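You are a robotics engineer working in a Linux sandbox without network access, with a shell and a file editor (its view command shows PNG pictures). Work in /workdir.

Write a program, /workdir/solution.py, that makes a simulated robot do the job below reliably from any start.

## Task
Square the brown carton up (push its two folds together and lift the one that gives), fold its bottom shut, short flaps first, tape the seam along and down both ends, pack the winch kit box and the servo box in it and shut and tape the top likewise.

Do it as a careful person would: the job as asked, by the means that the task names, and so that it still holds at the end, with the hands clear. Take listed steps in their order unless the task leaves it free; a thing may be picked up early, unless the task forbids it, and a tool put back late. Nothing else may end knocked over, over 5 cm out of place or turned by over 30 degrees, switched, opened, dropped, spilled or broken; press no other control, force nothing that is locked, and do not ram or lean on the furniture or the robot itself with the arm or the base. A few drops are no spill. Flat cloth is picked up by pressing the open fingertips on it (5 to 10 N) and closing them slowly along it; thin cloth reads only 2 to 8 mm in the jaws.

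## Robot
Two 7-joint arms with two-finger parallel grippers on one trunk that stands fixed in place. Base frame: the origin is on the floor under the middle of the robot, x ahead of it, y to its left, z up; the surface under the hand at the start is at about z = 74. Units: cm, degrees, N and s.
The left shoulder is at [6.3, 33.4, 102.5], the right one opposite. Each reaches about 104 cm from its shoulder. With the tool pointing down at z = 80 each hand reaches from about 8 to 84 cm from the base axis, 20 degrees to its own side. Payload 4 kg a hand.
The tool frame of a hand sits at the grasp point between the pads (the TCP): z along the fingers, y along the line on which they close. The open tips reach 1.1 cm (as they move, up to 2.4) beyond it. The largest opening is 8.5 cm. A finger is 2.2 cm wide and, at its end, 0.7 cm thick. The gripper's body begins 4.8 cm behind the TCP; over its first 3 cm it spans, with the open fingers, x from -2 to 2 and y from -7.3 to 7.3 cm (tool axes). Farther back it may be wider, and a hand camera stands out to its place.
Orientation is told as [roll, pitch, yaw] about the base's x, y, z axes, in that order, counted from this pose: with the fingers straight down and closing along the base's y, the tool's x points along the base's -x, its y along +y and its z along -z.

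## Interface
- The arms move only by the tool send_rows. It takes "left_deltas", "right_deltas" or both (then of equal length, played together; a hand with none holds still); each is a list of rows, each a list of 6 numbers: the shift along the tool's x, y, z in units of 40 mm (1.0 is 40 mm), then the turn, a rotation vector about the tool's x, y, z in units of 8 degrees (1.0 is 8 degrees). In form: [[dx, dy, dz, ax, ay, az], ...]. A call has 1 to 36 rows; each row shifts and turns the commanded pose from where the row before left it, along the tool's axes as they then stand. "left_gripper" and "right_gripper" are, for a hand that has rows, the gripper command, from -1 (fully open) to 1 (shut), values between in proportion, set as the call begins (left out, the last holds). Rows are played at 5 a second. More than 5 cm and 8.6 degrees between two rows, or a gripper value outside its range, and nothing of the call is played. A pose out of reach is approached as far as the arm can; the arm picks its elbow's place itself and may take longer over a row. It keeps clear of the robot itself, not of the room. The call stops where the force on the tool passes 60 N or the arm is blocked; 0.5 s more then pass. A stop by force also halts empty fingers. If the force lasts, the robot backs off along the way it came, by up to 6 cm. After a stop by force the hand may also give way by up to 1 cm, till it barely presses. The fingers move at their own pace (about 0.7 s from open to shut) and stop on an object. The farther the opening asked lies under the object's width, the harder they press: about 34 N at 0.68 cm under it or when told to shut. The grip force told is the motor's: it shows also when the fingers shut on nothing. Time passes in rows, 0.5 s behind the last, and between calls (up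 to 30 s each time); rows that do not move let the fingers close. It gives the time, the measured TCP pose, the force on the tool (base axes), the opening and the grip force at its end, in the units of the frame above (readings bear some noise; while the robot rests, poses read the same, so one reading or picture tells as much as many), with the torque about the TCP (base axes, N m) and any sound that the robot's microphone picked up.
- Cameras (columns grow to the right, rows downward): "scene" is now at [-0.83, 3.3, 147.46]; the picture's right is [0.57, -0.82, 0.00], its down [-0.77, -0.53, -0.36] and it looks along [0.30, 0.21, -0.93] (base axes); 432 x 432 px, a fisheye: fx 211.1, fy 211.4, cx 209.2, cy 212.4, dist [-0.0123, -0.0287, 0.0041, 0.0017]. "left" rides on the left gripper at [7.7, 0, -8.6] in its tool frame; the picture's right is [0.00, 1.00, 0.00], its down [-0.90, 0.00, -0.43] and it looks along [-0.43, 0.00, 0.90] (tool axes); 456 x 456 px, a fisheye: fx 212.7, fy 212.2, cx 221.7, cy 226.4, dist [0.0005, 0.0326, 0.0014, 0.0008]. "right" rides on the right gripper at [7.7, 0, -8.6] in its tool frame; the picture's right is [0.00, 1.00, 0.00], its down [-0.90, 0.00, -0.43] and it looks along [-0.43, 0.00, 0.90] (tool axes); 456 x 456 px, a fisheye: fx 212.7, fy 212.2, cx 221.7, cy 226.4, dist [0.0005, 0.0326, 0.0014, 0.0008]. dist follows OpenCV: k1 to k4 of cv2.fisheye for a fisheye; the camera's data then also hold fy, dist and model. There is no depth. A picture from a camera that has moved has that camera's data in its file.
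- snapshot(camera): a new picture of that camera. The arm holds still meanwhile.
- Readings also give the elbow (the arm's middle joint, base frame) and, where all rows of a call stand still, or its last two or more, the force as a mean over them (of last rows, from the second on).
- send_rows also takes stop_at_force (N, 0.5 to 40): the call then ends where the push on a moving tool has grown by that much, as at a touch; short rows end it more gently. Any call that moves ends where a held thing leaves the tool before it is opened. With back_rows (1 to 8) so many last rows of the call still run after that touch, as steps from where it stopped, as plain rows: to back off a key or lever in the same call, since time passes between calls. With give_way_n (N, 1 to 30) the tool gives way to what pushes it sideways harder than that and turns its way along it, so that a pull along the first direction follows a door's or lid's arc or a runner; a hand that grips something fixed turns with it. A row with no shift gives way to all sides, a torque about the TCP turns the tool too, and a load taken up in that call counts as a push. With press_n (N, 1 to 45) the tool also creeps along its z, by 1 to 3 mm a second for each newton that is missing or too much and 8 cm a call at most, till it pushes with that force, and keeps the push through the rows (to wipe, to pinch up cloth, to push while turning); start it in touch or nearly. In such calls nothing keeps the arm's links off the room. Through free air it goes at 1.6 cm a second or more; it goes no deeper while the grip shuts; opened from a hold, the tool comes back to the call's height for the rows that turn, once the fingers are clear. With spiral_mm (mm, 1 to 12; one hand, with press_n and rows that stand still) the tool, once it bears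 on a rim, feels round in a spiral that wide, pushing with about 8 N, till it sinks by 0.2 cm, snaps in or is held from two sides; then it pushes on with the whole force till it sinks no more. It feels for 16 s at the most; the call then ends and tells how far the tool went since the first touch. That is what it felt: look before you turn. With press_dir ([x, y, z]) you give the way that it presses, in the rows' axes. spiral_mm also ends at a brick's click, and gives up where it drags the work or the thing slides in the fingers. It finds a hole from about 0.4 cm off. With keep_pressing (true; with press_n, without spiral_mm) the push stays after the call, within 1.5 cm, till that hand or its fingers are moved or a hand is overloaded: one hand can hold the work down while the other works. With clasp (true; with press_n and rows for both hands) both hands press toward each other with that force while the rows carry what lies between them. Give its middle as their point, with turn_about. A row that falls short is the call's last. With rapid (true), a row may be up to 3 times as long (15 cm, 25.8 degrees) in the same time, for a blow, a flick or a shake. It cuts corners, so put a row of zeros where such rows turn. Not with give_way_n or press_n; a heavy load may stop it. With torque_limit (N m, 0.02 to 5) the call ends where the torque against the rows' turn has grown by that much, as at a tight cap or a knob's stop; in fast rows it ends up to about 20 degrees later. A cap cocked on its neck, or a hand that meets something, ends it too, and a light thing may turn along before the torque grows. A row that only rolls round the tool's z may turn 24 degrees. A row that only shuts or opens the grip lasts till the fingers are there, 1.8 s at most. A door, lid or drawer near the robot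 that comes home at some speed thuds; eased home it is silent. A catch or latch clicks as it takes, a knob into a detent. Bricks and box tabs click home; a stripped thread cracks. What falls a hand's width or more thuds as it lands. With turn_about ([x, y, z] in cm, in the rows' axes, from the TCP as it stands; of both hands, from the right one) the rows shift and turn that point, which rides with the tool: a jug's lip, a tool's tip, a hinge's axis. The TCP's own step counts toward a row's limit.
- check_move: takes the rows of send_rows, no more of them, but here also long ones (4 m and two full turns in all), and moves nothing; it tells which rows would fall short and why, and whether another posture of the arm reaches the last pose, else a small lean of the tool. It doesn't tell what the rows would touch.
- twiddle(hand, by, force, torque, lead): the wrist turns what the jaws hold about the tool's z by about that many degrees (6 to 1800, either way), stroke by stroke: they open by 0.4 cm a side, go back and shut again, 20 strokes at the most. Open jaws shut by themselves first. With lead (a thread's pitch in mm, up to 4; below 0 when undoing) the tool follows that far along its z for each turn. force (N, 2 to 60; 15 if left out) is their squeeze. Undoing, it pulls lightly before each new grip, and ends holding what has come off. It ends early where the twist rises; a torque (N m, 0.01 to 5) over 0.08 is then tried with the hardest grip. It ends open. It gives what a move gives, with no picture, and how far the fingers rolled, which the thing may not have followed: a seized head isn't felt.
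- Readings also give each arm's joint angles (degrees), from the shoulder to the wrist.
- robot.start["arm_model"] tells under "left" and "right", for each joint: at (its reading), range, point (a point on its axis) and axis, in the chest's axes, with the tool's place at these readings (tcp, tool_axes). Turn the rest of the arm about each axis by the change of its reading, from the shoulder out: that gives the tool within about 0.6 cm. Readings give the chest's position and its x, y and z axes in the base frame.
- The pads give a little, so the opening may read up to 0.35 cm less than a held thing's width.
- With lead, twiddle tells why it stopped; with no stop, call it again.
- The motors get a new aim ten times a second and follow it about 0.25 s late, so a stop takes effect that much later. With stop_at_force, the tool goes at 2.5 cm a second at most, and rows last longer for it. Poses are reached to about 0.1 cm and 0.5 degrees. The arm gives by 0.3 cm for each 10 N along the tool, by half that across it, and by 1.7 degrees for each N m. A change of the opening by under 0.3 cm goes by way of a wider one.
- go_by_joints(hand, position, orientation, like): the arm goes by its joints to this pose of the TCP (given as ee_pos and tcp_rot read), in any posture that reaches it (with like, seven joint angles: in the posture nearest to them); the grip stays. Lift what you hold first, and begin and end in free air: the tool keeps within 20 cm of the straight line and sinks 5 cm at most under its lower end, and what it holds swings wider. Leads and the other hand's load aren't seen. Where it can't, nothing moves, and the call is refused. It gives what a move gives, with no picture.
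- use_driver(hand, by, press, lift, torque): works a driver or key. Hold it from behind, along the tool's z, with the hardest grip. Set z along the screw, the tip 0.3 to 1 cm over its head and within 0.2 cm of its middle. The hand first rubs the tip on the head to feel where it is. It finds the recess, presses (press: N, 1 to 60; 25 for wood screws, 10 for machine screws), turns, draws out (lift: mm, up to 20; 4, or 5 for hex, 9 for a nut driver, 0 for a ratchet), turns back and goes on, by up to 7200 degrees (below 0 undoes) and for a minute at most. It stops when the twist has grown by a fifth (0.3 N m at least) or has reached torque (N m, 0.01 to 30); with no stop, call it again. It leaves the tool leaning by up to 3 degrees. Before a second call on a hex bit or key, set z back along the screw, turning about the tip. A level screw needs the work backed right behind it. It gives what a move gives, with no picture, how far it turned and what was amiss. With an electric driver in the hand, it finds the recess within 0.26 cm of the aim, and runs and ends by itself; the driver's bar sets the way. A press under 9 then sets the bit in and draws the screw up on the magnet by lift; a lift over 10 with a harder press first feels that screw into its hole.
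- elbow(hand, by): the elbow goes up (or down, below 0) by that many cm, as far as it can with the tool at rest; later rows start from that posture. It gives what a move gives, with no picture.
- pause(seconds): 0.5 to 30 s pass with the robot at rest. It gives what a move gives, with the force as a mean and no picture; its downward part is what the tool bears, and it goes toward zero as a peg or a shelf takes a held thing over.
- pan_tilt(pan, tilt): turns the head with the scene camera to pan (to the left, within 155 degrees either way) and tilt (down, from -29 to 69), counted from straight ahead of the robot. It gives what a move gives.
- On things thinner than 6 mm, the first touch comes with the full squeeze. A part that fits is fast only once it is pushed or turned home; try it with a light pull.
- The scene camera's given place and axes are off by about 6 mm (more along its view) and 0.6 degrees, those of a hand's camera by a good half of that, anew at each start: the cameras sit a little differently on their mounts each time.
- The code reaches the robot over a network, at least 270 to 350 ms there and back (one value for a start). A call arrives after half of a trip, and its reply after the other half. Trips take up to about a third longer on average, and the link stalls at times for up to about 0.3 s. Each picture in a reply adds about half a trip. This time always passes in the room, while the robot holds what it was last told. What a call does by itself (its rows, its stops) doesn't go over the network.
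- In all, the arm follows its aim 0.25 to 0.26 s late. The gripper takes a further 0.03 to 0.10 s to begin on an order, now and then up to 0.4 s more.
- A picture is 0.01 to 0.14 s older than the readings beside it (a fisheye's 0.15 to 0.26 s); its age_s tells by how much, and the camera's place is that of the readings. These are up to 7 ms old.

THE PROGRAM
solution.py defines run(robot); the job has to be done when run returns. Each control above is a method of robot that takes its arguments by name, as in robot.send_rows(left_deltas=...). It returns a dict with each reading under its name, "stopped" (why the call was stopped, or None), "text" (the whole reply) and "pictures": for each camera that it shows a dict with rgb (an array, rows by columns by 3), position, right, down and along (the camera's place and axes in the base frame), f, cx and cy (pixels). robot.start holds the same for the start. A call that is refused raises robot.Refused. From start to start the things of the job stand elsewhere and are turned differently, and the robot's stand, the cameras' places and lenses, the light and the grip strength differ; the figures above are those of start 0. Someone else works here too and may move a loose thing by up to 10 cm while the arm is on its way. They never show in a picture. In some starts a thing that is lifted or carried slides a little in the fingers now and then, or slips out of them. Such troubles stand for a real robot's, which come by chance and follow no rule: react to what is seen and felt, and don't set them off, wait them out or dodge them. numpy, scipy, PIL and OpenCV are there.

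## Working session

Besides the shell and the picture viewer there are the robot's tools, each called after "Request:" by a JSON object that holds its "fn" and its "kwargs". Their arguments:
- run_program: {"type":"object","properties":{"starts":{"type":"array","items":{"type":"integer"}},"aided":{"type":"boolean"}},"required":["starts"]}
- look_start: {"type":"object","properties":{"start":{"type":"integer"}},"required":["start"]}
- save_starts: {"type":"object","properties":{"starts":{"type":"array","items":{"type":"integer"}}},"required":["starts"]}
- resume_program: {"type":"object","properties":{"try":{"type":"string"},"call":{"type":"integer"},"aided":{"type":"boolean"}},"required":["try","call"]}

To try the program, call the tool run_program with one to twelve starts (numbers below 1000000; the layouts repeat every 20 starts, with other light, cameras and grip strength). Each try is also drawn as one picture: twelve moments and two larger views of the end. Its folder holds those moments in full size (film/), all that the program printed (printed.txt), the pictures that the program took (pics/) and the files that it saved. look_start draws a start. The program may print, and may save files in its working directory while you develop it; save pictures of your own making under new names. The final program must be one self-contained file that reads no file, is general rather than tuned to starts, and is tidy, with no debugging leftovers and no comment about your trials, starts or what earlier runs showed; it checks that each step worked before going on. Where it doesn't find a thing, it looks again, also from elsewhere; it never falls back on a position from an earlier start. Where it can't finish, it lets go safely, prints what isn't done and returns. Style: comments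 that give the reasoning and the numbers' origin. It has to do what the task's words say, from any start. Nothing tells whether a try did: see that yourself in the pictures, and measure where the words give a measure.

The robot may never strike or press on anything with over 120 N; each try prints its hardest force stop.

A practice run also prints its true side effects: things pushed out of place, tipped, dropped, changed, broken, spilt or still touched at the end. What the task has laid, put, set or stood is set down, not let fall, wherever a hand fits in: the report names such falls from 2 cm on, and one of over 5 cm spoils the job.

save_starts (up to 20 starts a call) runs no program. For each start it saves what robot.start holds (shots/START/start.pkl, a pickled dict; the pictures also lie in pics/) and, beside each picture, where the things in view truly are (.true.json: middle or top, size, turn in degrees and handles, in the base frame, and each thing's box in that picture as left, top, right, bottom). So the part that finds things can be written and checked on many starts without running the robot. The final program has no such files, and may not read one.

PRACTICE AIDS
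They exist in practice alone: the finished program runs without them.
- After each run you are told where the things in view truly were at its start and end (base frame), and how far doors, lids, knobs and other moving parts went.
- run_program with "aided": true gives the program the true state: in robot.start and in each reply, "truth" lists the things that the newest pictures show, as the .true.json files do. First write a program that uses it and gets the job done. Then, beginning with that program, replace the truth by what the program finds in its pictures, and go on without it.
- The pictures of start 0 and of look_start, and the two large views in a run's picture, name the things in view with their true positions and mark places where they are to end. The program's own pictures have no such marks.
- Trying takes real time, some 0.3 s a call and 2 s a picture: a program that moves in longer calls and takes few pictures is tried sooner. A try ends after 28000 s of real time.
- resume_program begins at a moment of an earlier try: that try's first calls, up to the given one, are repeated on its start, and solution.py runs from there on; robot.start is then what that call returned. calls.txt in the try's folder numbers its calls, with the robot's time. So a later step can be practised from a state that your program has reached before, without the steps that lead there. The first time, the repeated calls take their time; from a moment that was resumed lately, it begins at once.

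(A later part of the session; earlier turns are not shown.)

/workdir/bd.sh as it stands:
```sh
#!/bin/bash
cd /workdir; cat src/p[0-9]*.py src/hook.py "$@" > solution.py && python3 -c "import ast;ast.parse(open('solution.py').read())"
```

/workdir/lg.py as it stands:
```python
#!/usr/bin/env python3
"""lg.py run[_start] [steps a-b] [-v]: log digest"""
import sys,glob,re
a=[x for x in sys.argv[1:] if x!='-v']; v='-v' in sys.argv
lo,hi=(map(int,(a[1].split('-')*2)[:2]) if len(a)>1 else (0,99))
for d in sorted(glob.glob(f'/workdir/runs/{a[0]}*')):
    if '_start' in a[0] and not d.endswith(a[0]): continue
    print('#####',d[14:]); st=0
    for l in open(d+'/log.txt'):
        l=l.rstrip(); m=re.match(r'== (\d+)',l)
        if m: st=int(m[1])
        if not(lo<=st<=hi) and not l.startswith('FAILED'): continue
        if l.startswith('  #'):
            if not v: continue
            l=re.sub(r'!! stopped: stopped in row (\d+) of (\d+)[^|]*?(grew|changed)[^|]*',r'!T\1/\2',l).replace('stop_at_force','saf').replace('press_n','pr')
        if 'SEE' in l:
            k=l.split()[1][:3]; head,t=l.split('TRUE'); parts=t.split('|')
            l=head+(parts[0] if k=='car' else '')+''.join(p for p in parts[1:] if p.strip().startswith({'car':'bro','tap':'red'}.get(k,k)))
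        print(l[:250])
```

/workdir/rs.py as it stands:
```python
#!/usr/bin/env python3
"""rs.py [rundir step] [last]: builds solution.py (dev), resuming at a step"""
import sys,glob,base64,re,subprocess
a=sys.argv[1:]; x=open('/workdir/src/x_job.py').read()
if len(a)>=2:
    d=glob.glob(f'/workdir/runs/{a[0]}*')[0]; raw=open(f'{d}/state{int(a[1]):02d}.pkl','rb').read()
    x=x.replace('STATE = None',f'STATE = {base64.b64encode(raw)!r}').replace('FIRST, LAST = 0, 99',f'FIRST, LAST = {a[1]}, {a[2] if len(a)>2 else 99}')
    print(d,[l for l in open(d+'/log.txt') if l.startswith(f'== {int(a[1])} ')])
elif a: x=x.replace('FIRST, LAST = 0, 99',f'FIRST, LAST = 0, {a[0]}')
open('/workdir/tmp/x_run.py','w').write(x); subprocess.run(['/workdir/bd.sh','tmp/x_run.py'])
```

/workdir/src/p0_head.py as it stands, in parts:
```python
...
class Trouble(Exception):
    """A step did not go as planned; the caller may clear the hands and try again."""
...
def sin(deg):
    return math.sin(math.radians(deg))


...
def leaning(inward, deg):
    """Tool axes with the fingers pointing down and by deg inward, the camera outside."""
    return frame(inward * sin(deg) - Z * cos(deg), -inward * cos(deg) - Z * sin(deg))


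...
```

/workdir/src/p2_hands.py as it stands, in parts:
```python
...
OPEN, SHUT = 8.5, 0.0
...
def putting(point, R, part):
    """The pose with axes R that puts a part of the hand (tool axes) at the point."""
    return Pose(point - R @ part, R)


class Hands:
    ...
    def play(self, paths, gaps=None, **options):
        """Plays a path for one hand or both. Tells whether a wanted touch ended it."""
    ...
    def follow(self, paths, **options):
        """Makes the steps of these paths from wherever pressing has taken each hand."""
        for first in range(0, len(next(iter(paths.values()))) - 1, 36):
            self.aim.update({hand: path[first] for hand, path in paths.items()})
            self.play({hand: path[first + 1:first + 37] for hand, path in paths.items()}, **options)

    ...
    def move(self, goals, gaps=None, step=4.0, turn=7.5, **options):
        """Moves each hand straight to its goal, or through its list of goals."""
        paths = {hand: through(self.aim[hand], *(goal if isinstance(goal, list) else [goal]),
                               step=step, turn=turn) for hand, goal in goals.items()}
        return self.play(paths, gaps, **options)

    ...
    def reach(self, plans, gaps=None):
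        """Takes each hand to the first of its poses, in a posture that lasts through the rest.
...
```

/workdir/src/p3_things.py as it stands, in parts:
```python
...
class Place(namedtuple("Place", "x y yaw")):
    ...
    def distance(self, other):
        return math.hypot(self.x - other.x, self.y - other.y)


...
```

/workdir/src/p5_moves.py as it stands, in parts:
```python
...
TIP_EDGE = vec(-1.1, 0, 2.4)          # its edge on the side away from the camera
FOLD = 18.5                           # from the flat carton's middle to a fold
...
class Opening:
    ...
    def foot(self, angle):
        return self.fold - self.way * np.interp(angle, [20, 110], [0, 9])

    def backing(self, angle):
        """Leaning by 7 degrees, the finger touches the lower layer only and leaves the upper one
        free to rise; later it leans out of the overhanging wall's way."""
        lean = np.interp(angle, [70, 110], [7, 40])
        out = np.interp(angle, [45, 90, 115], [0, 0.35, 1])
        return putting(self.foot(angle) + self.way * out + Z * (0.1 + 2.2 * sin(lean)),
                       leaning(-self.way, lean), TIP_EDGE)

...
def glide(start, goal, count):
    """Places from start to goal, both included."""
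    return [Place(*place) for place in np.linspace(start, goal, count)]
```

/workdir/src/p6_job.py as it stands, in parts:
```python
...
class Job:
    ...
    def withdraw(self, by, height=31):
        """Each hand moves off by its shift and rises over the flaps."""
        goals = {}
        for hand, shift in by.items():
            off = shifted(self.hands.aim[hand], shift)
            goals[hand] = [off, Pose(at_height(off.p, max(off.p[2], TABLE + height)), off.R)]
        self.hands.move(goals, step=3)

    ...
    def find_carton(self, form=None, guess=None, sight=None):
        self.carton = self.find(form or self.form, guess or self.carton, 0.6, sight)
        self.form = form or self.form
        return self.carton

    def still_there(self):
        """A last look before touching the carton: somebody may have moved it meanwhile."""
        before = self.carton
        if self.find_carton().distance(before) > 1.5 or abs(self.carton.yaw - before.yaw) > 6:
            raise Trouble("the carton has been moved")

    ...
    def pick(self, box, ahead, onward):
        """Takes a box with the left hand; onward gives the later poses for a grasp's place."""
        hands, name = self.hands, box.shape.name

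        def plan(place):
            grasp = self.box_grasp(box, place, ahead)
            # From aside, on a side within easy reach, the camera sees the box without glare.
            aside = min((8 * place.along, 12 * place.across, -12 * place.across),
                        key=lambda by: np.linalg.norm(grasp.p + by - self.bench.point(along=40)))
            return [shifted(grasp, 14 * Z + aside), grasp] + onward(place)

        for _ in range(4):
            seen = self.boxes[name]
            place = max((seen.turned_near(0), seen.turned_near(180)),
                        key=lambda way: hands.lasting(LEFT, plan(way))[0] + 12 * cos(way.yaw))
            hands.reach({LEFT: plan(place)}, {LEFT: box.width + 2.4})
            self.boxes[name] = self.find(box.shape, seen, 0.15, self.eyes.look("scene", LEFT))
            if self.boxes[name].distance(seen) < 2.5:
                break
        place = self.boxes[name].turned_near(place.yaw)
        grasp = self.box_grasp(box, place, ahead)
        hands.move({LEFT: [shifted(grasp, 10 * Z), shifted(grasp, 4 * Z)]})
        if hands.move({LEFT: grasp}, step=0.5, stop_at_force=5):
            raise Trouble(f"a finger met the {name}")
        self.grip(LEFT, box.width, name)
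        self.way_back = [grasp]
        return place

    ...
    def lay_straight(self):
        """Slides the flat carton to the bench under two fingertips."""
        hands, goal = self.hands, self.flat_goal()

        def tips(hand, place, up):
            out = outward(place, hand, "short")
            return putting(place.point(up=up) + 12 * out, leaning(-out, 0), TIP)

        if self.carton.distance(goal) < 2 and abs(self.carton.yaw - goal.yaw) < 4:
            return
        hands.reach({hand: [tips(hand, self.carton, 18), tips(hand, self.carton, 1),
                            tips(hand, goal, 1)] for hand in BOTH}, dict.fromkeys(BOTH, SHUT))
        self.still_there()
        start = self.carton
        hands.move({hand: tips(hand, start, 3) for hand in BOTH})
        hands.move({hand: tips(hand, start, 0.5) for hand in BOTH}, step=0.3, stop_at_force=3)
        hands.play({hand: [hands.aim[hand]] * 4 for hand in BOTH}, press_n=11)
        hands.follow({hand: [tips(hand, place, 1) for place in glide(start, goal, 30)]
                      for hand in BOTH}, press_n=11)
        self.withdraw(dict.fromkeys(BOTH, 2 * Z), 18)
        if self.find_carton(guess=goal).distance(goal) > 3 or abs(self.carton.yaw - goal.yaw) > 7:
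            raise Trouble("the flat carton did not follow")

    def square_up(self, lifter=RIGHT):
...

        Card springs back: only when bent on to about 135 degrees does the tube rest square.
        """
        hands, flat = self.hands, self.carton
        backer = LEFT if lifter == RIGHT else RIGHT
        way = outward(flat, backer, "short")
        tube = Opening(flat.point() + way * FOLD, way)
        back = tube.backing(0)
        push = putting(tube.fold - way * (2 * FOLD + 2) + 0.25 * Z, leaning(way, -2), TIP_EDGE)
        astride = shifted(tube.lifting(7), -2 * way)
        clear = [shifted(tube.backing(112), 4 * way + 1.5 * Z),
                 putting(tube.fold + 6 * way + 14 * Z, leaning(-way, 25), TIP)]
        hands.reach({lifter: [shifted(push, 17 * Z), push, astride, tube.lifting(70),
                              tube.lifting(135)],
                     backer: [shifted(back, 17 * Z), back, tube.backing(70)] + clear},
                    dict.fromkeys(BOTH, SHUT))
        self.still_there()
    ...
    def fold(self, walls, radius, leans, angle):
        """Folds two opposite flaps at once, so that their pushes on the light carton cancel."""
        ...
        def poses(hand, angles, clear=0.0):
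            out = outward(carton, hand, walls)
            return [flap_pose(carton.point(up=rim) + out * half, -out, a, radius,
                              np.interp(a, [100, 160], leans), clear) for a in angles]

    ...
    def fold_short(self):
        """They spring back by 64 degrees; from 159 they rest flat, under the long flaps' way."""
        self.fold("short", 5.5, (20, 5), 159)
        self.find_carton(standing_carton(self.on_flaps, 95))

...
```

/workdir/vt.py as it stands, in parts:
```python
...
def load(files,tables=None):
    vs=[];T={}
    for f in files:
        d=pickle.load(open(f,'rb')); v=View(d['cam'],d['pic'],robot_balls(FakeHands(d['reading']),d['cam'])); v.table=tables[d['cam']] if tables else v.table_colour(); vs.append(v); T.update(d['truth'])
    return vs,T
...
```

```bash
cd /workdir && python3 - <<'E'
import re
p='src/p5_moves.py'; s=open(p).read()
s=s.replace('''        """Leaning by 7 degrees, the finger''','''        """Leaning by 5 degrees, the finger''')
s=s.replace("lean = np.interp(angle, [70, 110], [7, 40])","lean = np.interp(angle, [70, 110], [5, 40])")
s=s.replace("Z * (0.1 + 2.2 * sin(lean))","Z * (np.interp(angle, [0, 30], [-0.04, 0.1]) + 2.2 * sin(lean))")
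s=s.replace("""        return putting(self.foot(angle) + self.way * out + Z * (np.interp(angle, [0, 30], [-0.04, 0.1]) + 2.2 * sin(lean)),
                       leaning(-self.way, lean), TIP_EDGE)""","""        up = np.interp(angle, [0, 30], [-0.04, 0.1]) + 2.2 * sin(lean)
        return putting(self.foot(angle) + self.way * out + Z * up, leaning(-self.way, lean), TIP_EDGE)""")
open(p,'w').write(s)
p='src/p6_job.py'; s=open(p).read()
s=s.replace("(2 * FOLD + 2) + 0.25 * Z, leaning(way, -2), TIP_EDGE)","(2 * FOLD + 2) + 0.87 * Z, leaning(way, 7), TIP_EDGE)")
s=s.replace('self.fold("short", 5.5, (20, 5), 159)','self.fold("short", 5.5, (20, 3), 171)').replace("from 159 they","from 160 they")
s=s.replace("np.interp(a, [100, 160], leans)","np.interp(a, [100, 165], leans)")
s=s.replace("""        if self.carton.distance(goal) < 2 and abs(self.carton.yaw - goal.yaw) < 4:
            return
        hands.reach({hand: [tips(hand, self.carton, 18), tips(hand, self.carton, 1),
                            tips(hand, goal, 1)] for hand in BOTH}, dict.fromkeys(BOTH, SHUT))
        self.still_there()
        start = self.carton
        hands.move({hand: tips(hand, start, 3) for hand in BOTH})
        hands.move({hand: tips(hand, start, 0.5) for hand in BOTH}, step=0.3, stop_at_force=3)
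        hands.play({hand: [hands.aim[hand]] * 4 for hand in BOTH}, press_n=11)
        hands.follow({hand: [tips(hand, place, 1) for place in glide(start, goal, 30)]
                      for hand in BOTH}, press_n=11)
        self.withdraw(dict.fromkeys(BOTH, 2 * Z), 18)
        if self.find_carton(guess=goal).distance(goal) > 3 or abs(self.carton.yaw - goal.yaw) > 7:
            raise Trouble("the flat carton did not follow")
""","""        for _ in range(4):
            if self.carton.distance(goal) < 2 and abs(self.carton.yaw - goal.yaw) < 4:
                return
            hands.reach({hand: [tips(hand, self.carton, 18), tips(hand, self.carton, 1),
                                tips(hand, goal, 1)] for hand in BOTH}, dict.fromkeys(BOTH, SHUT))
            self.still_there()
            start = self.carton
            hands.move({hand: tips(hand, start, 3) for hand in BOTH})
            hands.move({hand: tips(hand, start, 0.5) for hand in BOTH}, step=0.3, stop_at_force=3)
            hands.play({hand: [hands.aim[hand]] * 4 for hand in BOTH}, press_n=11)
            hands.follow({hand: [tips(hand, place, 1) for place in glide(start, goal, 30)]
                          for hand in BOTH}, press_n=11)
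            self.withdraw(dict.fromkeys(BOTH, 2 * Z), 18)
            self.find_carton(guess=goal)
        raise Trouble("the flat carton did not follow")
""")
open(p,'w').write(s)
E
grep -n "def backing" -A10 src/p5_moves.py
python3 - <<'E'
import json,glob
for s in range(20):
    T={}
    for f in glob.glob(f'/workdir/shots/{s}/**/*.true.json',recursive=True):
        d=json.load(open(f)); d=d['things'] if isinstance(d,dict) else d
        for t in d: T[t['name']]=t
    g=lambda n:(T[n]['centre'][:2],round(T[n]['yaw'])) if n in T else None
    print(s,g('brown carton'),g('red tape gun'),g('winch kit box'),g('servo box'))
E
./rs.py
```

```text
39:    def backing(self, angle):
40-        """Leaning by 5 degrees, the finger touches the lower layer only and leaves the upper one
41-        free to rise; later it leans out of the overhanging wall's way."""
42-        lean = np.interp(angle, [70, 110], [5, 40])
43-        out = np.interp(angle, [45, 90, 115], [0, 0.35, 1])
44-        up = np.interp(angle, [0, 30], [-0.04, 0.1]) + 2.2 * sin(lean)
45-        return putting(self.foot(angle) + self.way * out + Z * up, leaning(-self.way, lean), TIP_EDGE)
46-
47-    def lifting(self, angle):
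48-        """Half-open fingers astride the rising fold: the outer one pushes the short wall and the
49-        inner one bears on the top wall, so the fold cannot slip out from between them."""
0 ([58.1, 0.0], -113) ([54.3, -36.1], -14) ([68.1, 20.4], -49) ([49.6, 26.9], -49)
1 ([47.6, 2.1], -105) None ([38.6, 22.6], 123) ([59.7, 21.8], 121)
2 ([49.7, -8.7], -98) ([53.1, -48.4], 10) ([59.0, 20.4], 9) ([64.3, 9.2], -25)
3 ([50.9, -20.9], -94) ([54.0, -55.6], 20) ([44.1, 13.5], 13) ([63.0, 11.5], -165)
4 ([39.5, -11.0], -90) ([40.5, -51.5], 0) ([34.7, 18.0], -5) ([46.9, 9.5], -21)
5 ([44.7, 0.0], -77) ([43.3, -35.1], 14) ([33.9, 19.9], 39) ([47.8, 33.0], -143)
6 None ([47.4, -53.1], 0) ([40.1, 3.4], -172) ([41.7, 13.4], 92)
7 ([46.2, -6.5], -103) ([48.9, -51.4], 5) ([44.0, 14.3], 142) ([59.4, 15.9], 103)
8 ([49.6, 1.4], -94) ([45.5, -45.9], 18) ([33.9, 28.1], -65) ([55.6, 27.3], -74)
9 ([49.3, -5.7], -89) ([44.6, -47.5], 24) ([34.0, 11.0], -11) ([42.3, 20.9], 145)
10 ([35.5, -1.2], -66) ([43.5, -43.2], -4) ([38.3, 20.2], -20) ([42.9, 33.4], -145)
11 ([49.5, -6.0], -90) ([50.5, -46.4], 0) ([44.1, 12.8], 60) ([62.6, 25.0], 70)
12 ([45.1, -6.7], -95) ([48.0, -48.9], 14) ([37.9, 28.0], 30) ([63.9, 11.1], 85)
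13 None None ([52.3, 29.1], 7) ([53.9, 15.2], 19)
14 ([43.9, -7.1], -89) ([46.9, -45.5], 10) ([36.8, 18.1], 114) ([49.4, 14.5], -34)
15 None ([45.6, -65.6], 5) ([32.4, -7.8], 12) ([48.7, -4.5], 142)
16 ([49.2, -21.7], -79) ([47.3, -55.2], -1) ([43.6, 2.1], -170) ([61.0, 5.8], -33)
17 ([47.3, -1.3], -87) ([53.7, -43.4], 4) ([42.7, 25.1], -82) ([55.1, 17.3], 2)
18 ([38.5, -9.9], -95) ([42.9, -56.1], 13) ([45.1, 20.6], -33) ([42.9, 7.8], -40)
19 ([53.6, -9.3], -101) ([57.4, -50.5], -1) ([56.6, 8.6], -167) ([48.2, 18.3], -152)
```

Request:
{"fn": "run_program", "kwargs": {"starts": [12,0,4,15], "aided": true}}

```text
start 12: the program ran to its end; ended at 885 s after 346 calls; force stops 0; side effects: none; picture: runs/055_start12/film.png
truly, at the start (base frame, cm): brown carton middle [45.1, -6.7, 74.2], turned -95.0 degrees; winch kit box middle [37.9, 28.0, 76.2], turned 30.0 degrees; brown carton inside top [40.6, -6.3, 81.8], turned -95.0 degrees; servo box middle [63.9, 11.1, 75.8], turned 85.0 degrees; brown carton back top flap middle [52.7, -22.4, 75.1], turned to 0.0 degrees (shut 90.0, open 0.0); brown carton back wall middle [43.8, -21.6, 75.1], turned to 178.0 degrees (shut 90.0, open 0.0); brown carton front top flap middle [53.9, -7.4, 74.2], turned to 0.0 degrees (shut 90.0, open 0.0); brown carton left top flap middle [53.8, -3.9, 74.8], turned to 0.0 degrees (shut 90.0, open 0.0); brown carton back bottom flap middle [35.0, -20.9, 75.1], turned to 0.0 degrees (shut 90.0, open 0.0); brown carton left wall middle [45.4, -3.2, 74.8], turned to 2.0 degrees (shut 90.0, open 0.0); brown carton front bottom flap middle [36.2, -6.0, 74.2], turned to 0.0 degrees (shut 90.0, open 0.0); brown carton left bottom flap middle [36.9, -2.5, 74.8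], turned to 0.0 degrees (shut 90.0, open 0.0); carton leaflet middle [82.1, -16.5, 87.3], turned -84.0 degrees; red tape gun middle [48.0, -48.9, 76.9], turned 14.0 degrees; teal club t-shirt middle [80.1, 28.1, 77.8]
truly, at the end (base frame, cm): brown carton middle [44.8, -21.4, 79.2], turned -168.0 degrees; brown carton back top flap middle [42.2, -10.2, 84.3], turned to 90.4 degrees (shut 90.0, open 0.0); brown carton front top flap middle [44.0, -17.7, 84.3], turned to 90.4 degrees (shut 90.0, open 0.0); brown carton back wall middle [41.4, -6.4, 79.2], turned to 91.2 degrees (shut 90.0, open 0.0); red tape gun middle [48.3, -48.4, 76.9], turned 14.0 degrees; brown carton right top flap middle [35.9, -15.4, 83.8], turned to 92.1 degrees (shut 90.0, open 0.0); brown carton left top flap middle [50.3, -12.5, 83.7], turned to 93.5 degrees (shut 90.0, open 0.0); brown carton left wall middle [54.0, -11.7, 79.2], turned to 88.8 degrees (shut 90.0, open 0.0); brown carton right wall middle [32.1, -16.2, 79.2], turned to 88.8 degrees (shut 90.0, open 0.0)
truly, parts that move: brown carton back top flap turns from 90 (shut) to 0 (open) degrees: 0 at the start, -3.7 to 90.4 on the way, 90.4 at the end; brown carton back wall turns from 90 (shut) to 0 (open) degrees: 178 at the start, 45 to 178 on the way, 91.2 at the end; brown carton front top flap turns from 90 (shut) to 0 (open) degrees: 0 at the start, -4.2 to 90.5 on the way, 90.4 at the end; brown carton left top flap turns from 90 (shut) to 0 (open) degrees: 0 at the start, 0 to 170.5 on the way, 93.5 at the end; brown carton back bottom flap turns from 90 (shut) to 0 (open) degrees: 0 at the start, 0 to 90.4 on the way, 90.1 at the end; brown carton left wall turns from 90 (shut) to 0 (open) degrees: 2 at the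 start, 2 to 135 on the way, 88.8 at the end; brown carton front bottom flap turns from 90 (shut) to 0 (open) degrees: 0 at the start, -0.3 to 90.5 on the way, 90 at the end; brown carton left bottom flap turns from 90 (shut) to 0 (open) degrees: 0 at the start, 0 to 170.2 on the way, 89.8 at the end

start 0: the program ran to its end; ended at 400 s after 176 calls; force stops 0; side effects: none; picture: runs/055_start0/film.png
truly, at the start (base frame, cm): brown carton middle [58.1, 0.0, 74.2], turned -113.0 degrees; winch kit box middle [68.1, 20.4, 76.2], turned -49.0 degrees; brown carton inside top [54.0, 1.8, 81.8], turned -113.0 degrees; servo box middle [49.6, 26.9, 75.8], turned -49.0 degrees; brown carton back bottom flap middle [44.1, -10.3, 75.1], turned to 0.0 degrees (shut 90.0, open 0.0); brown carton back wall middle [52.3, -13.8, 75.1], turned to 178.0 degrees (shut 90.0, open 0.0); brown carton front bottom flap middle [49.9, 3.5, 74.2], turned to 0.0 degrees (shut 90.0, open 0.0); brown carton back top flap middle [60.4, -17.2, 75.1], turned to 0.0 degrees (shut 90.0, open 0.0); brown carton left bottom flap middle [51.7, 6.6, 74.8], turned to 0.0 degrees (shut 90.0, open 0.0); brown carton left wall middle [59.5, 3.3, 74.8], turned to 2.0 degrees (shut 90.0, open 0.0); brown carton front top flap middle [66.3, -3.4, 74.2], turned to 0.0 degrees (shut 90.0, open 0.0); brown carton left top flap middle [67.3, 0.0, 74.8], turned to 0.0 degrees (shut 90.0, open 0.0); teal club t-shirt middle [85.1, 33.1, 77.8]; red tape gun middle [54.3, -36.1, 76.9], turned -14.0 degrees
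truly, at the end (base frame, cm): brown carton middle [47.6, -14.7, 79.2], turned -169.0 degrees; winch kit box middle [68.1, 20.4, 76.2], turned -49.0 degrees; brown carton inside top [46.2, -7.1, 74.8], turned -169.0 degrees; brown carton back wall middle [44.3, 0.3, 79.2], turned to 91.9 degrees (shut 90.0, open 0.0); brown carton back top flap middle [44.3, 0.3, 88.1], turned to 0.5 degrees (shut 90.0, open 0.0); brown carton front top flap middle [47.6, -14.6, 88.1], turned to 1.3 degrees (shut 90.0, open 0.0); brown carton back bottom flap middle [45.0, -3.4, 74.2], turned to 90.3 degrees (shut 90.0, open 0.0); brown carton front bottom flap middle [46.9, -10.9, 74.2], turned to 90.4 degrees (shut 90.0, open 0.0); red tape gun middle [54.7, -36.5, 76.9], turned -15.0 degrees; brown carton left bottom flap middle [53.2, -5.9, 74.7], turned to 92.1 degrees (shut 90.0, open 0.0); brown carton left wall middle [56.9, -5.0, 79.2], turned to 88.1 degrees (shut 90.0, open 0.0); brown carton right wall middle [35.0, -9.3, 79.2], turned to 88.1 degrees (shut 90.0, open 0.0); brown carton left top flap middle [56.9, -5.0, 87.7], turned to 0.0 degrees (shut 90.0, open 0.0); brown carton right top flap middle [35.0, -9.3, 87.7], turned to -0.0 degrees (shut 90.0, open 0.0); carton leaflet middle [88.0, -19.4, 87.3], turned -88.0 degrees
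truly, parts that move: brown carton back bottom flap turns from 90 (shut) to 0 (open) degrees: 0 at the start, -0.5 to 90.4 on the way, 90.3 at the end; brown carton back wall turns from 90 (shut) to 0 (open) degrees: 178 at the start, 45 to 178 on the way, 91.9 at the end; brown carton front bottom flap turns from 90 (shut) to 0 (open) degrees: 0 at the start, -0.4 to 90.5 on the way, 90.4 at the end; brown carton back top flap turns from 90 (shut) to 0 (open) degrees: 0 at the start, -0.3 to 1.8 on the way, 0.5 at the end; brown carton left bottom flap turns from 90 (shut) to 0 (open) degrees: 0 at the start, 0 to 172 on the way, 92.1 at the end; brown carton left wall turns from 90 (shut) to 0 (open) degrees: 2 at the start, 2 to 135 on the way, 88.1 at the end; brown carton front top flap turns from 90 (shut) to 0 (open) degrees: 0 at the start, 0 to 2 on the way, 1.3 at the end; brown carton left top flap turns from 90 (shut) to 0 (open) degrees: 0 at the start, 0 to 0 on the way, 0 at the end

start 4: the program ran to its end; ended at 544 s after 202 calls; force stops 0; side effects: none; picture: runs/055_start4/film.png
truly, at the start (base frame, cm): brown carton middle [39.5, -11.0, 74.2], turned -90.0 degrees; winch kit box middle [34.7, 18.0, 76.2], turned -5.0 degrees; brown carton inside top [35.0, -11.0, 81.8], turned -90.0 degrees; servo box middle [46.9, 9.5, 75.8], turned -21.0 degrees; brown carton back top flap middle [48.4, -26.0, 75.1], turned to 0.0 degrees (shut 90.0, open 0.0); teal club t-shirt middle [70.1, 23.2, 77.8]; brown carton back wall middle [39.5, -26.0, 75.1], turned to 178.0 degrees (shut 90.0, open 0.0); carton leaflet middle [67.5, -18.5, 87.3], turned -90.0 degrees; brown carton left top flap middle [48.0, -7.5, 74.8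], turned to 0.0 degrees (shut 90.0, open 0.0); brown carton back bottom flap middle [30.6, -26.0, 75.1], turned to 0.0 degrees (shut 90.0, open 0.0); brown carton front top flap middle [48.4, -11.0, 74.2], turned to 0.0 degrees (shut 90.0, open 0.0); brown carton left wall middle [39.5, -7.5, 74.8], turned to 2.0 degrees (shut 90.0, open 0.0); red tape gun middle [40.5, -51.5, 76.9], turned 0.0 degrees; brown carton front bottom flap middle [30.6, -11.0, 74.2], turned to 0.0 degrees (shut 90.0, open 0.0); brown carton left bottom flap middle [31.0, -7.5, 74.8], turned to 0.0 degrees (shut 90.0, open 0.0)
truly, at the end (base frame, cm): brown carton middle [29.4, -22.8, 85.4], turned 102.0 degrees; winch kit box middle [34.7, 18.0, 76.2], turned -5.0 degrees; brown carton inside top [23.5, -16.2, 85.2], turned 102.0 degrees; servo box middle [48.0, 15.9, 75.8], turned -21.0 degrees; brown carton right wall middle [27.8, -15.0, 96.5], turned to 88.6 degrees (shut 90.0, open 0.0); brown carton right top flap middle [36.1, -13.2, 96.5], turned to 0.1 degrees (shut 90.0, open 0.0); brown carton back wall middle [26.3, -7.7, 85.3], turned to 91.4 degrees (shut 90.0, open 0.0); brown carton back top flap middle [35.0, -5.9, 85.3], turned to 0.1 degrees (shut 90.0, open 0.0); brown carton front top flap middle [38.1, -20.9, 85.4], turned to 1.0 degrees (shut 90.0, open 0.0); brown carton back bottom flap middle [22.1, -12.5, 85.4], turned to 90.4 degrees (shut 90.0, open 0.0); brown carton front bottom flap middle [23.7, -20.1, 85.3], turned to 90.3 degrees (shut 90.0, open 0.0); red tape gun middle [40.3, -51.6, 76.9], turned 0.0 degrees; carton leaflet middle [67.5, -18.5, 87.3], turned -90.0 degrees
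truly, parts that move: brown carton back top flap turns from 90 (shut) to 0 (open) degrees: 0 at the start, -0.2 to 1.2 on the way, 0.1 at the end; brown carton back wall turns from 90 (shut) to 0 (open) degrees: 178 at the start, 45 to 178 on the way, 91.4 at the end; brown carton left top flap turns from 90 (shut) to 0 (open) degrees: 0 at the start, 0 to 0.9 on the way, 0.9 at the end; brown carton back bottom flap turns from 90 (shut) to 0 (open) degrees: 0 at the start, 0 to 90.5 on the way, 90.4 at the end; brown carton front top flap turns from 90 (shut) to 0 (open) degrees: 0 at the start, 0 to 2.3 on the way, 1 at the end; brown carton left wall turns from 90 (shut) to 0 (open) degrees: 2 at the start, 2 to 135 on the way, 88.6 at the end; brown carton front bottom flap turns from 90 (shut) to 0 (open) degrees: 0 at the start, 0 to 90.4 on the way, 90.3 at the end; brown carton left bottom flap turns from 90 (shut) to 0 (open) degrees: 0 at the start, 0 to 168 on the way, 91.2 at the end

start 15: the program ran to its end; ended at 486 s after 204 calls; force stops 0; side effects: tape gun is still touched; picture: runs/055_start15/film.png
truly, at the start (base frame, cm): winch kit box middle [32.4, -7.8, 76.2], turned 12.0 degrees; brown carton inside top [43.2, -25.2, 81.8], turned -81.0 degrees; servo box middle [48.7, -4.5, 75.8], turned 142.0 degrees; brown carton back wall middle [50.0, -39.3, 75.1], turned to 178.0 degrees (shut 90.0, open 0.0); brown carton back top flap middle [58.8, -37.9, 75.1], turned to 0.0 degrees (shut 90.0, open 0.0); brown carton back bottom flap middle [41.2, -40.7, 75.1], turned to 0.0 degrees (shut 90.0, open 0.0); red tape gun middle [45.6, -65.6, 76.9], turned 5.0 degrees; carton leaflet middle [73.7, -33.7, 87.3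], turned -87.0 degrees; brown carton left bottom flap middle [38.7, -22.4, 74.8], turned to 0.0 degrees (shut 90.0, open 0.0); brown carton left wall middle [47.1, -21.0, 74.8], turned to 2.0 degrees (shut 90.0, open 0.0); brown carton front bottom flap middle [38.9, -25.9, 74.2], turned to 0.0 degrees (shut 90.0, open 0.0); brown carton left top flap middle [55.5, -19.7, 74.8], turned to 0.0 degrees (shut 90.0, open 0.0); brown carton front top flap middle [56.4, -23.1, 74.2], turned to 0.0 degrees (shut 90.0, open 0.0); teal club t-shirt middle [75.4, -75.6, 77.5]
truly, at the end (base frame, cm): brown carton middle [40.0, -22.0, 86.6], turned 11.0 degrees; winch kit box middle [32.1, 20.0, 76.2], turned 12.0 degrees; brown carton inside top [38.5, -14.5, 91.1], turned 11.0 degrees; servo box middle [49.6, 16.1, 75.8], turned 142.0 degrees; red tape gun middle [21.0, -18.3, 115.9], turned 12.0 degrees; brown carton right bottom flap middle [45.9, -12.9, 91.3], turned to 90.0 degrees (shut 90.0, open 0.0); brown carton back bottom flap middle [38.1, -10.6, 91.7], turned to 90.3 degrees (shut 90.0, open 0.0); brown carton right wall middle [49.6, -12.2, 86.6], turned to 88.7 degrees (shut 90.0, open 0.0); brown carton back wall middle [37.3, -6.9, 86.6], turned to 91.3 degrees (shut 90.0, open 0.0); brown carton front bottom flap middle [39.3, -18.2, 91.7], turned to 90.3 degrees (shut 90.0, open 0.0); brown carton left bottom flap middle [31.4, -15.9, 90.9], turned to 96.0 degrees (shut 90.0, open 0.0); brown carton back top flap middle [37.3, -6.9, 77.8], turned to 0.5 degrees (shut 90.0, open 0.0); brown carton left wall middle [27.7, -16.6, 86.6], turned to 88.7 degrees (shut 90.0, open 0.0); brown carton left top flap middle [27.7, -16.6, 78.2], turned to 0.0 degrees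 (shut 90.0, open 0.0); teal club t-shirt middle [75.1, 13.2, 77.8]
truly, parts that move: brown carton back wall turns from 90 (shut) to 0 (open) degrees: 178 at the start, 45 to 178 on the way, 91.3 at the end; brown carton back top flap turns from 90 (shut) to 0 (open) degrees: 0 at the start, -0.1 to 1.8 on the way, 0.5 at the end; brown carton back bottom flap turns from 90 (shut) to 0 (open) degrees: 0 at the start, 0 to 90.3 on the way, 90.3 at the end; brown carton left bottom flap turns from 90 (shut) to 0 (open) degrees: 0 at the start, 0 to 172 on the way, 96 at the end; brown carton left wall turns from 90 (shut) to 0 (open) degrees: 2 at the start, 2 to 135 on the way, 88.7 at the end; brown carton front bottom flap turns from 90 (shut) to 0 (open) degrees: 0 at the start, 0 to 90.4 on the way, 90.3 at the end; brown carton left top flap turns from 90 (shut) to 0 (open) degrees: 0 at the start, 0 to 0 on the way, 0 at the end; brown carton front top flap turns from 90 (shut) to 0 (open) degrees: 0 at the start, -0.2 to 1.4 on the way, 1 at the end
```

View /workdir/runs/055_start12/film.png

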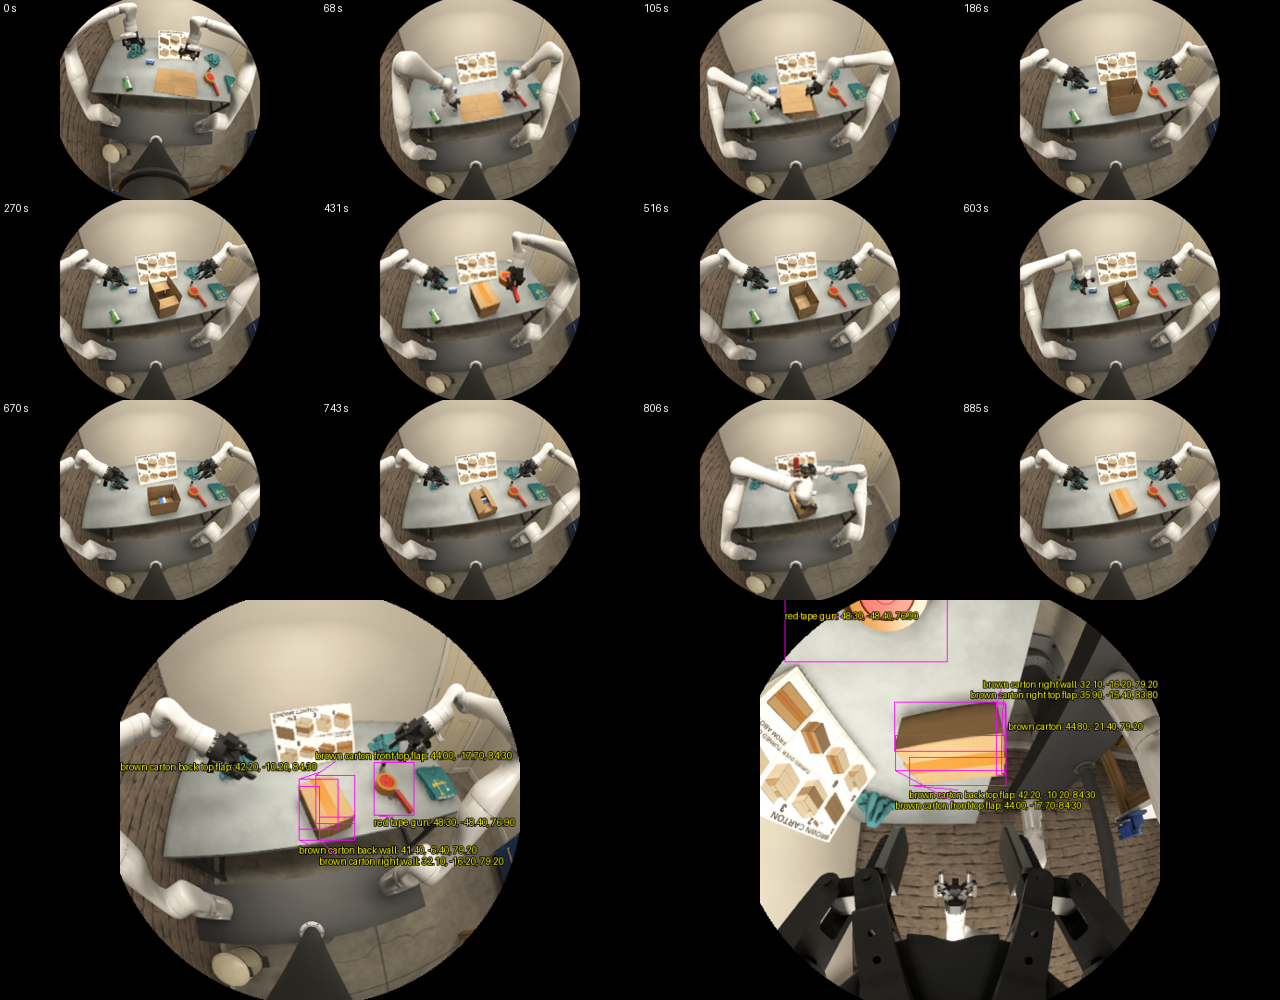

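```bash
cd /workdir; ./lg.py 055_start12 | cut -c1-200; for s in 0 4 15; do ./lg.py 055_start$s | tail -6 | cut -c1-250; done
```

```text
##### 055_start12
== 0 find the things call 0 t=0
  search carton 0
  SEE#7 carton 44.83,-13.83,85.1 q0.91 t0.5   backW=178  bro [45.1, -6.7, 74.2] y-95 t0 
  SEE#7 carton 44.51,-13.99,85.6 q0.94 t0.2   backW=178  bro [45.1, -6.7, 74.2] y-95 t0 
  search tape gun 0
  SEE#7 tape gun 48.14,-48.95,14.9 q0.81 t1.1   red [48.0, -48.9, 76.9] y14 t0 
  search winch kit box 0
  SEE#7 winch kit box 37.92,28.61,391.5 q0.51 t1.3   win [37.9, 28.0, 76.2] y30 t0 
  search servo box 0
  SEE#7 servo box 64.55,11.40,82.6 q0.69 t1.3   ser [63.9, 11.1, 75.8] y85 t0
== 1 make room call 7 t=28
  SEE#11 carton 44.59,-14.05,85.6 q0.94 t0.3   backW=178  bro [45.1, -6.7, 74.2] y-95 t0 
== 2 lay the flat carton straight call 11 t=36
  SEE#15 carton 44.52,-14.17,85.2 q0.96 t0.2   backW=178 
  SEE#23 carton 43.34,-12.73,90.5 q0.97 t0.2   backW=178 
== 3 square the carton up call 23 t=56
  SEE#28 carton 43.31,-12.61,90.7 q0.96 t0.2   backW=178  bro [43.2, -5.3, 74.2] y-90 t0 
  SEE#57 carton 42.95,-14.10,91.2 q0.94 t0.1   backW=95 leftW=85 rightW=85 
== 4 stand the carton up call 57 t=125
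  SEE#63 carton 42.95,-14.44,91.1 q0.96 t0.2   backW=95 leftW=85 rightW=85 
  SEE#75 carton 43.25,-13.80,92.6 q0.94 t0.2   backW=90 leftW=90 rightW=90  bro [35.7, -14.1, 86.6] y-89 t90 
== 5 fold the bottom's short flaps call 75 t=186
  SEE#80 carton 43.27,-13.87,92.4 q0.93 t0.1   backW=90 leftW=90 rightW=90  bro [35.7, -14.1, 86.6] y-89 t90 
  SEE#90 carton 43.21,-13.60,91.1 q0.92 t0.1   backW=92 leftB=93 leftW=88 rightB=93 rightW=88  bro [35.5, -13.6, 86.6] y-90 t90 
== 6 turn the seam toward the robot call 90 t=242
  SEE#94 carton 43.44,-13.77,90.3 q0.91 t0.1   backW=92 leftB=93 leftW=88 rightB=93 rightW=88  bro [35.5, -13.6, 86.6] y-90 t90 
  SEE#104 carton 42.96,-14.09,11.7 q0.94 t0.2   backW=93 leftB=93 leftW=87 rightB=93 rightW=87  bro [44.6, -21.7, 86.6] y12 t90 
== 7 fold the bottom's long flaps call 104 t=270
  SEE#109 carton 42.93,-14.08,10.8 q0.95 t0.1   backW=93 leftB=93 leftW=87 rightB=93  bro [44.6, -21.7, 86.6] y12 t90 
  SEE#117 carton 43.25,-14.65,11.3 q0.95 t0.3   backB=42 backW=92 frontB=45 leftB=93 leftW=88 rightB=93 rightW=88  bro [44.8, -22.4, 86.6] y12 t90 
== 8 tape the bottom call 117 t=293
  SEE#121 tape gun 48.28,-48.62,14.3 q0.83 t0.2   red [48.0, -48.9, 76.9] y14 t0 
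  SEE#128 carton 43.44,-14.84,12.2 q0.95 t0.1   backB=42 backW=92 frontB=45 leftB=93 leftW=88 rightB=93 rightW=88  bro [44.8, -22.4, 86.6] y12 t90 
  SEE#170 carton 43.36,-14.75,11.3 q0.95 t0.2   backB=90 backW=91 frontB=90 leftB=93 leftW=89 rightB=92 rightW=89  bro [44.9, -22.4, 86.6] y11 t90 
== 9 turn the carton over call 170 t=447
  SEE#175 carton 43.32,-14.88,10.7 q0.96 t0.6   backB=90 backW=91 frontB=90 leftB=93 leftW=89 rightW=89  bro [44.9, -22.4, 86.6] y11 t90 
  SEE#188 carton 43.08,-14.01,12.0 q0.90 t0.7   backB=90 backW=91 frontB=90 leftB=91 leftW=89 rightW=89  bro [44.9, -21.5, 79.2] y-168 t90 
== 10 spread the flaps call 188 t=515
  SEE#193 carton 42.98,-14.05,11.9 q0.92 t0.2   backB=90 backW=91 frontB=90 leftB=91 leftW=89 rightB=91 rightW=89  bro [44.9, -21.5, 79.2] y-168 t90 
  SEE#200 carton 43.05,-14.16,12.6 q0.88 t0.2   backB=90 backT=-4 backW=91 frontB=90 frontT=-4 leftB=91 leftW=89 rightW=89  bro [45.0, -21.7, 79.2] y-168 t90 
== 11 pack the winch kit box call 200 t=538
  SEE#204 winch kit box 37.89,28.32,390.3 q0.62 t0.2   win [37.9, 28.0, 76.2] y30 t0 
  SEE#210 carton 43.22,-14.00,12.2 q0.88 t0.2   backB=90 backT=-4 backW=91 frontB=90 frontT=-4 leftB=91 leftW=89 rightW=89  bro [45.0, -21.7, 79.2] y-168 t90 
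  SEE#221 carton 42.96,-13.57,12.9 q0.88 t0.5   backT=-4 backW=91 frontT=-4 leftB=91 leftW=89 rightW=89  bro [44.9, -21.1, 79.2] y-168 t90 
== 12 pack the servo box call 221 t=589
  SEE#225 servo box 64.35,11.28,86.8 q0.62 t0.3   ser [63.9, 11.1, 75.8] y85 t0
  SEE#231 carton 43.10,-13.42,12.2 q0.88 t0.1   backT=-4 backW=91 frontT=-4 leftB=91 leftW=89 rightW=89  bro [44.9, -21.1, 79.2] y-168 t90 
  SEE#241 carton 42.96,-13.55,13.3 q0.88 t0.2   backT=-4 backW=91 frontT=-4 leftB=90 leftW=89 rightW=89  bro [44.9, -21.1, 79.2] y-168 t90 
== 13 turn the short flaps toward the hands call 241 t=642
  SEE#245 carton 42.79,-12.63,13.4 q0.81 t0.2   backB=90 backT=-4 backW=91 frontB=90 frontT=-4 leftB=90 leftW=89 rightB=90 rightW=89  bro [44.9, -21.1, 79.2] y-168 t90 
  SEE#255 carton 42.95,-13.80,-88.2 q0.86 t0.2   backT=-4 backW=91 leftB=90 leftW=89 rightB=90 rightW=89  bro [35.4, -14.2, 79.2] y91 t90 
== 14 fold the top's short flaps call 255 t=670
  SEE#259 carton 42.81,-13.73,-88.0 q0.89 t0.3   backT=-4 backW=91 leftB=90 leftW=89 rightB=90 rightW=89  bro [35.4, -14.2, 79.2] y91 t90 
  SEE#268 carton 43.31,-13.68,-88.8 q0.88 t0.3   backT=-4 backW=91 leftB=90 leftT=94 leftW=89 rightB=90 rightT=92 rightW=89  bro [35.5, -14.1, 79.2] y91 t90 
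== 15 turn the seam toward the robot call 268 t=695
  SEE#272 carton 43.38,-13.75,-87.8 q0.90 t0.3   backB=90 backT=-4 backW=91 frontB=90 leftB=90 leftT=94 leftW=89 rightB=90 rightT=92 rightW=89  bro [35.5, -14.1, 79.2] y91 t90 
  SEE#282 carton 42.80,-14.07,12.4 q0.91 t0.2   backT=-4 backW=91 leftB=90 leftT=94 leftW=89 rightT=92 rightW=89  bro [44.7, -21.5, 79.2] y-168 t90 
== 16 fold the top's long flaps call 282 t=722
  SEE#286 carton 42.81,-13.96,12.2 q0.92 t0.2   backT=-4 backW=91 leftB=90 leftT=94 rightT=92 rightW=89  bro [44.7, -21.5, 79.2] y-168 t90 
  SEE#294 carton 43.03,-13.78,12.5 q0.93 t0.4   backT=43 backW=91 frontT=46 leftT=94 leftW=89 rightT=92 rightW=89  bro [44.8, -21.4, 79.2] y-168 t90 
== 17 tape the top call 294 t=743
  SEE#298 tape gun 48.31,-48.50,13.9 q0.83 t0.1   red [48.0, -48.8, 76.9] y14 t0 
  SEE#305 carton 42.63,-13.98,11.5 q0.92 t0.1   backT=43 backW=91 frontB=90 frontT=46 leftT=94 leftW=89 rightT=92 rightW=89  bro [44.8, -21.4, 79.2] y-168 t90 
  SEE#346 carton 43.02,-13.96,12.4 q0.92 t0.2   backT=90 backW=91 frontT=90 leftT=94 leftW=89 rightT=92 rightW=89  bro [44.8, -21.4, 79.2] y-168 t90 
== END t=884 backB=90 backT=90 backW=91 frontB=90 frontT=90 leftB=90 leftT=94 leftW=89 rightB=90 rightT=92 rightW=89 | bro [44.8, -21.4, 79.2] y-168 t90 | red [48.3, -48.4, 76.9] y14 t0 | win [43.1, -
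  SEE#122 carton 46.29,-7.12,12.9 q0.94 t0.1   backB=45 backW=93 frontB=45 leftB=94 leftW=87 rightB=93 rightW=87  bro [47.5, -14.2, 86.6] y13 t90 
  SEE#161 carton 46.09,-6.67,11.8 q0.92 t0.5   backB=90 backW=92 frontB=90 leftB=94 leftW=88 rightB=93 rightW=88  bro [47.8, -14.2, 86.6] y13 t90 
== 9 turn the carton over call 161 t=364
  SEE#166 carton 45.89,-6.58,9.1 q0.92 t0.3   backB=90 backW=92 frontB=90 leftB=94 leftW=88 rightW=88  bro [47.8, -14.2, 86.6] y13 t90 
FAILED turn the carton over Trouble('the left hand fell 22 cm short')
backB=90 backW=92 frontB=90 leftB=92 leftW=88 rightB=93 rightW=88 | bro [47.6, -14.7, 79.2] y-169 t90 | red [54.7, -36.5, 76.9] y-15 t0 | win [68.1, 20.4, 76.2] y-49 t0 | ser [49.6, 26.9, 75.8] y-49 t0
  SEE#143 carton 37.51,-13.69,12.6 q0.94 t0.1   backB=44 backW=93 frontB=46 leftB=92 leftW=87 rightB=95 rightW=87  bro [38.6, -21.3, 86.6] y12 t90 
  SEE#185 carton 37.28,-13.48,11.0 q0.93 t0.3   backB=90 backW=91 frontB=90 leftB=92 leftW=89 rightB=95 rightW=89  bro [38.8, -21.4, 86.6] y12 t90 
== 9 turn the carton over call 185 t=497
  SEE#191 carton 37.18,-13.71,11.2 q0.94 t0.3   backB=90 backW=91 frontB=90 leftB=92 leftW=89 rightW=89  bro [38.8, -21.4, 86.6] y12 t90 
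FAILED turn the carton over Trouble('the left hand fell 6 cm short')
backB=90 backW=91 frontB=90 leftB=92 leftW=89 rightB=95 rightW=89 | bro [29.4, -22.8, 85.4] y102 t91 | red [40.3, -51.6, 76.9] y0 t0 | win [34.7, 18.0, 76.2] y-5 t0 | ser [48.0, 15.9, 75.8] y-21 t0
  SEE#159 carton 38.62,-14.23,11.8 q0.95 t0.4   backB=44 backW=92 frontB=44 leftB=96 leftW=88 rightB=88 rightW=88  bro [40.0, -22.0, 86.6] y11 t90 
== 8 tape the bottom call 159 t=366
  SEE#162 tape gun 45.96,-65.42,364.1 q0.81 t0.3   red [45.6, -65.6, 76.9] y5 t0 
  SEE#169 carton 38.60,-14.49,11.8 q0.94 t0.2   backB=44 backW=92 frontB=44 leftB=96 leftW=88 rightB=88 rightW=88  bro [40.0, -22.0, 86.6] y11 t90 
FAILED tape the bottom Trouble('stopped (left hand): the arm was blocked (upper arm on something outside); the commanded pose is now the measured one')
backB=90 backW=91 frontB=90 leftB=96 leftW=89 rightB=90 rightW=89 | bro [40.0, -22.0, 86.6] y11 t90 | red [21.0, -18.3, 115.9] y12 t90 | win [32.1, 20.0, 76.2] y12 t0 | ser [49.6, 16.1, 75.8] y142 t0
```

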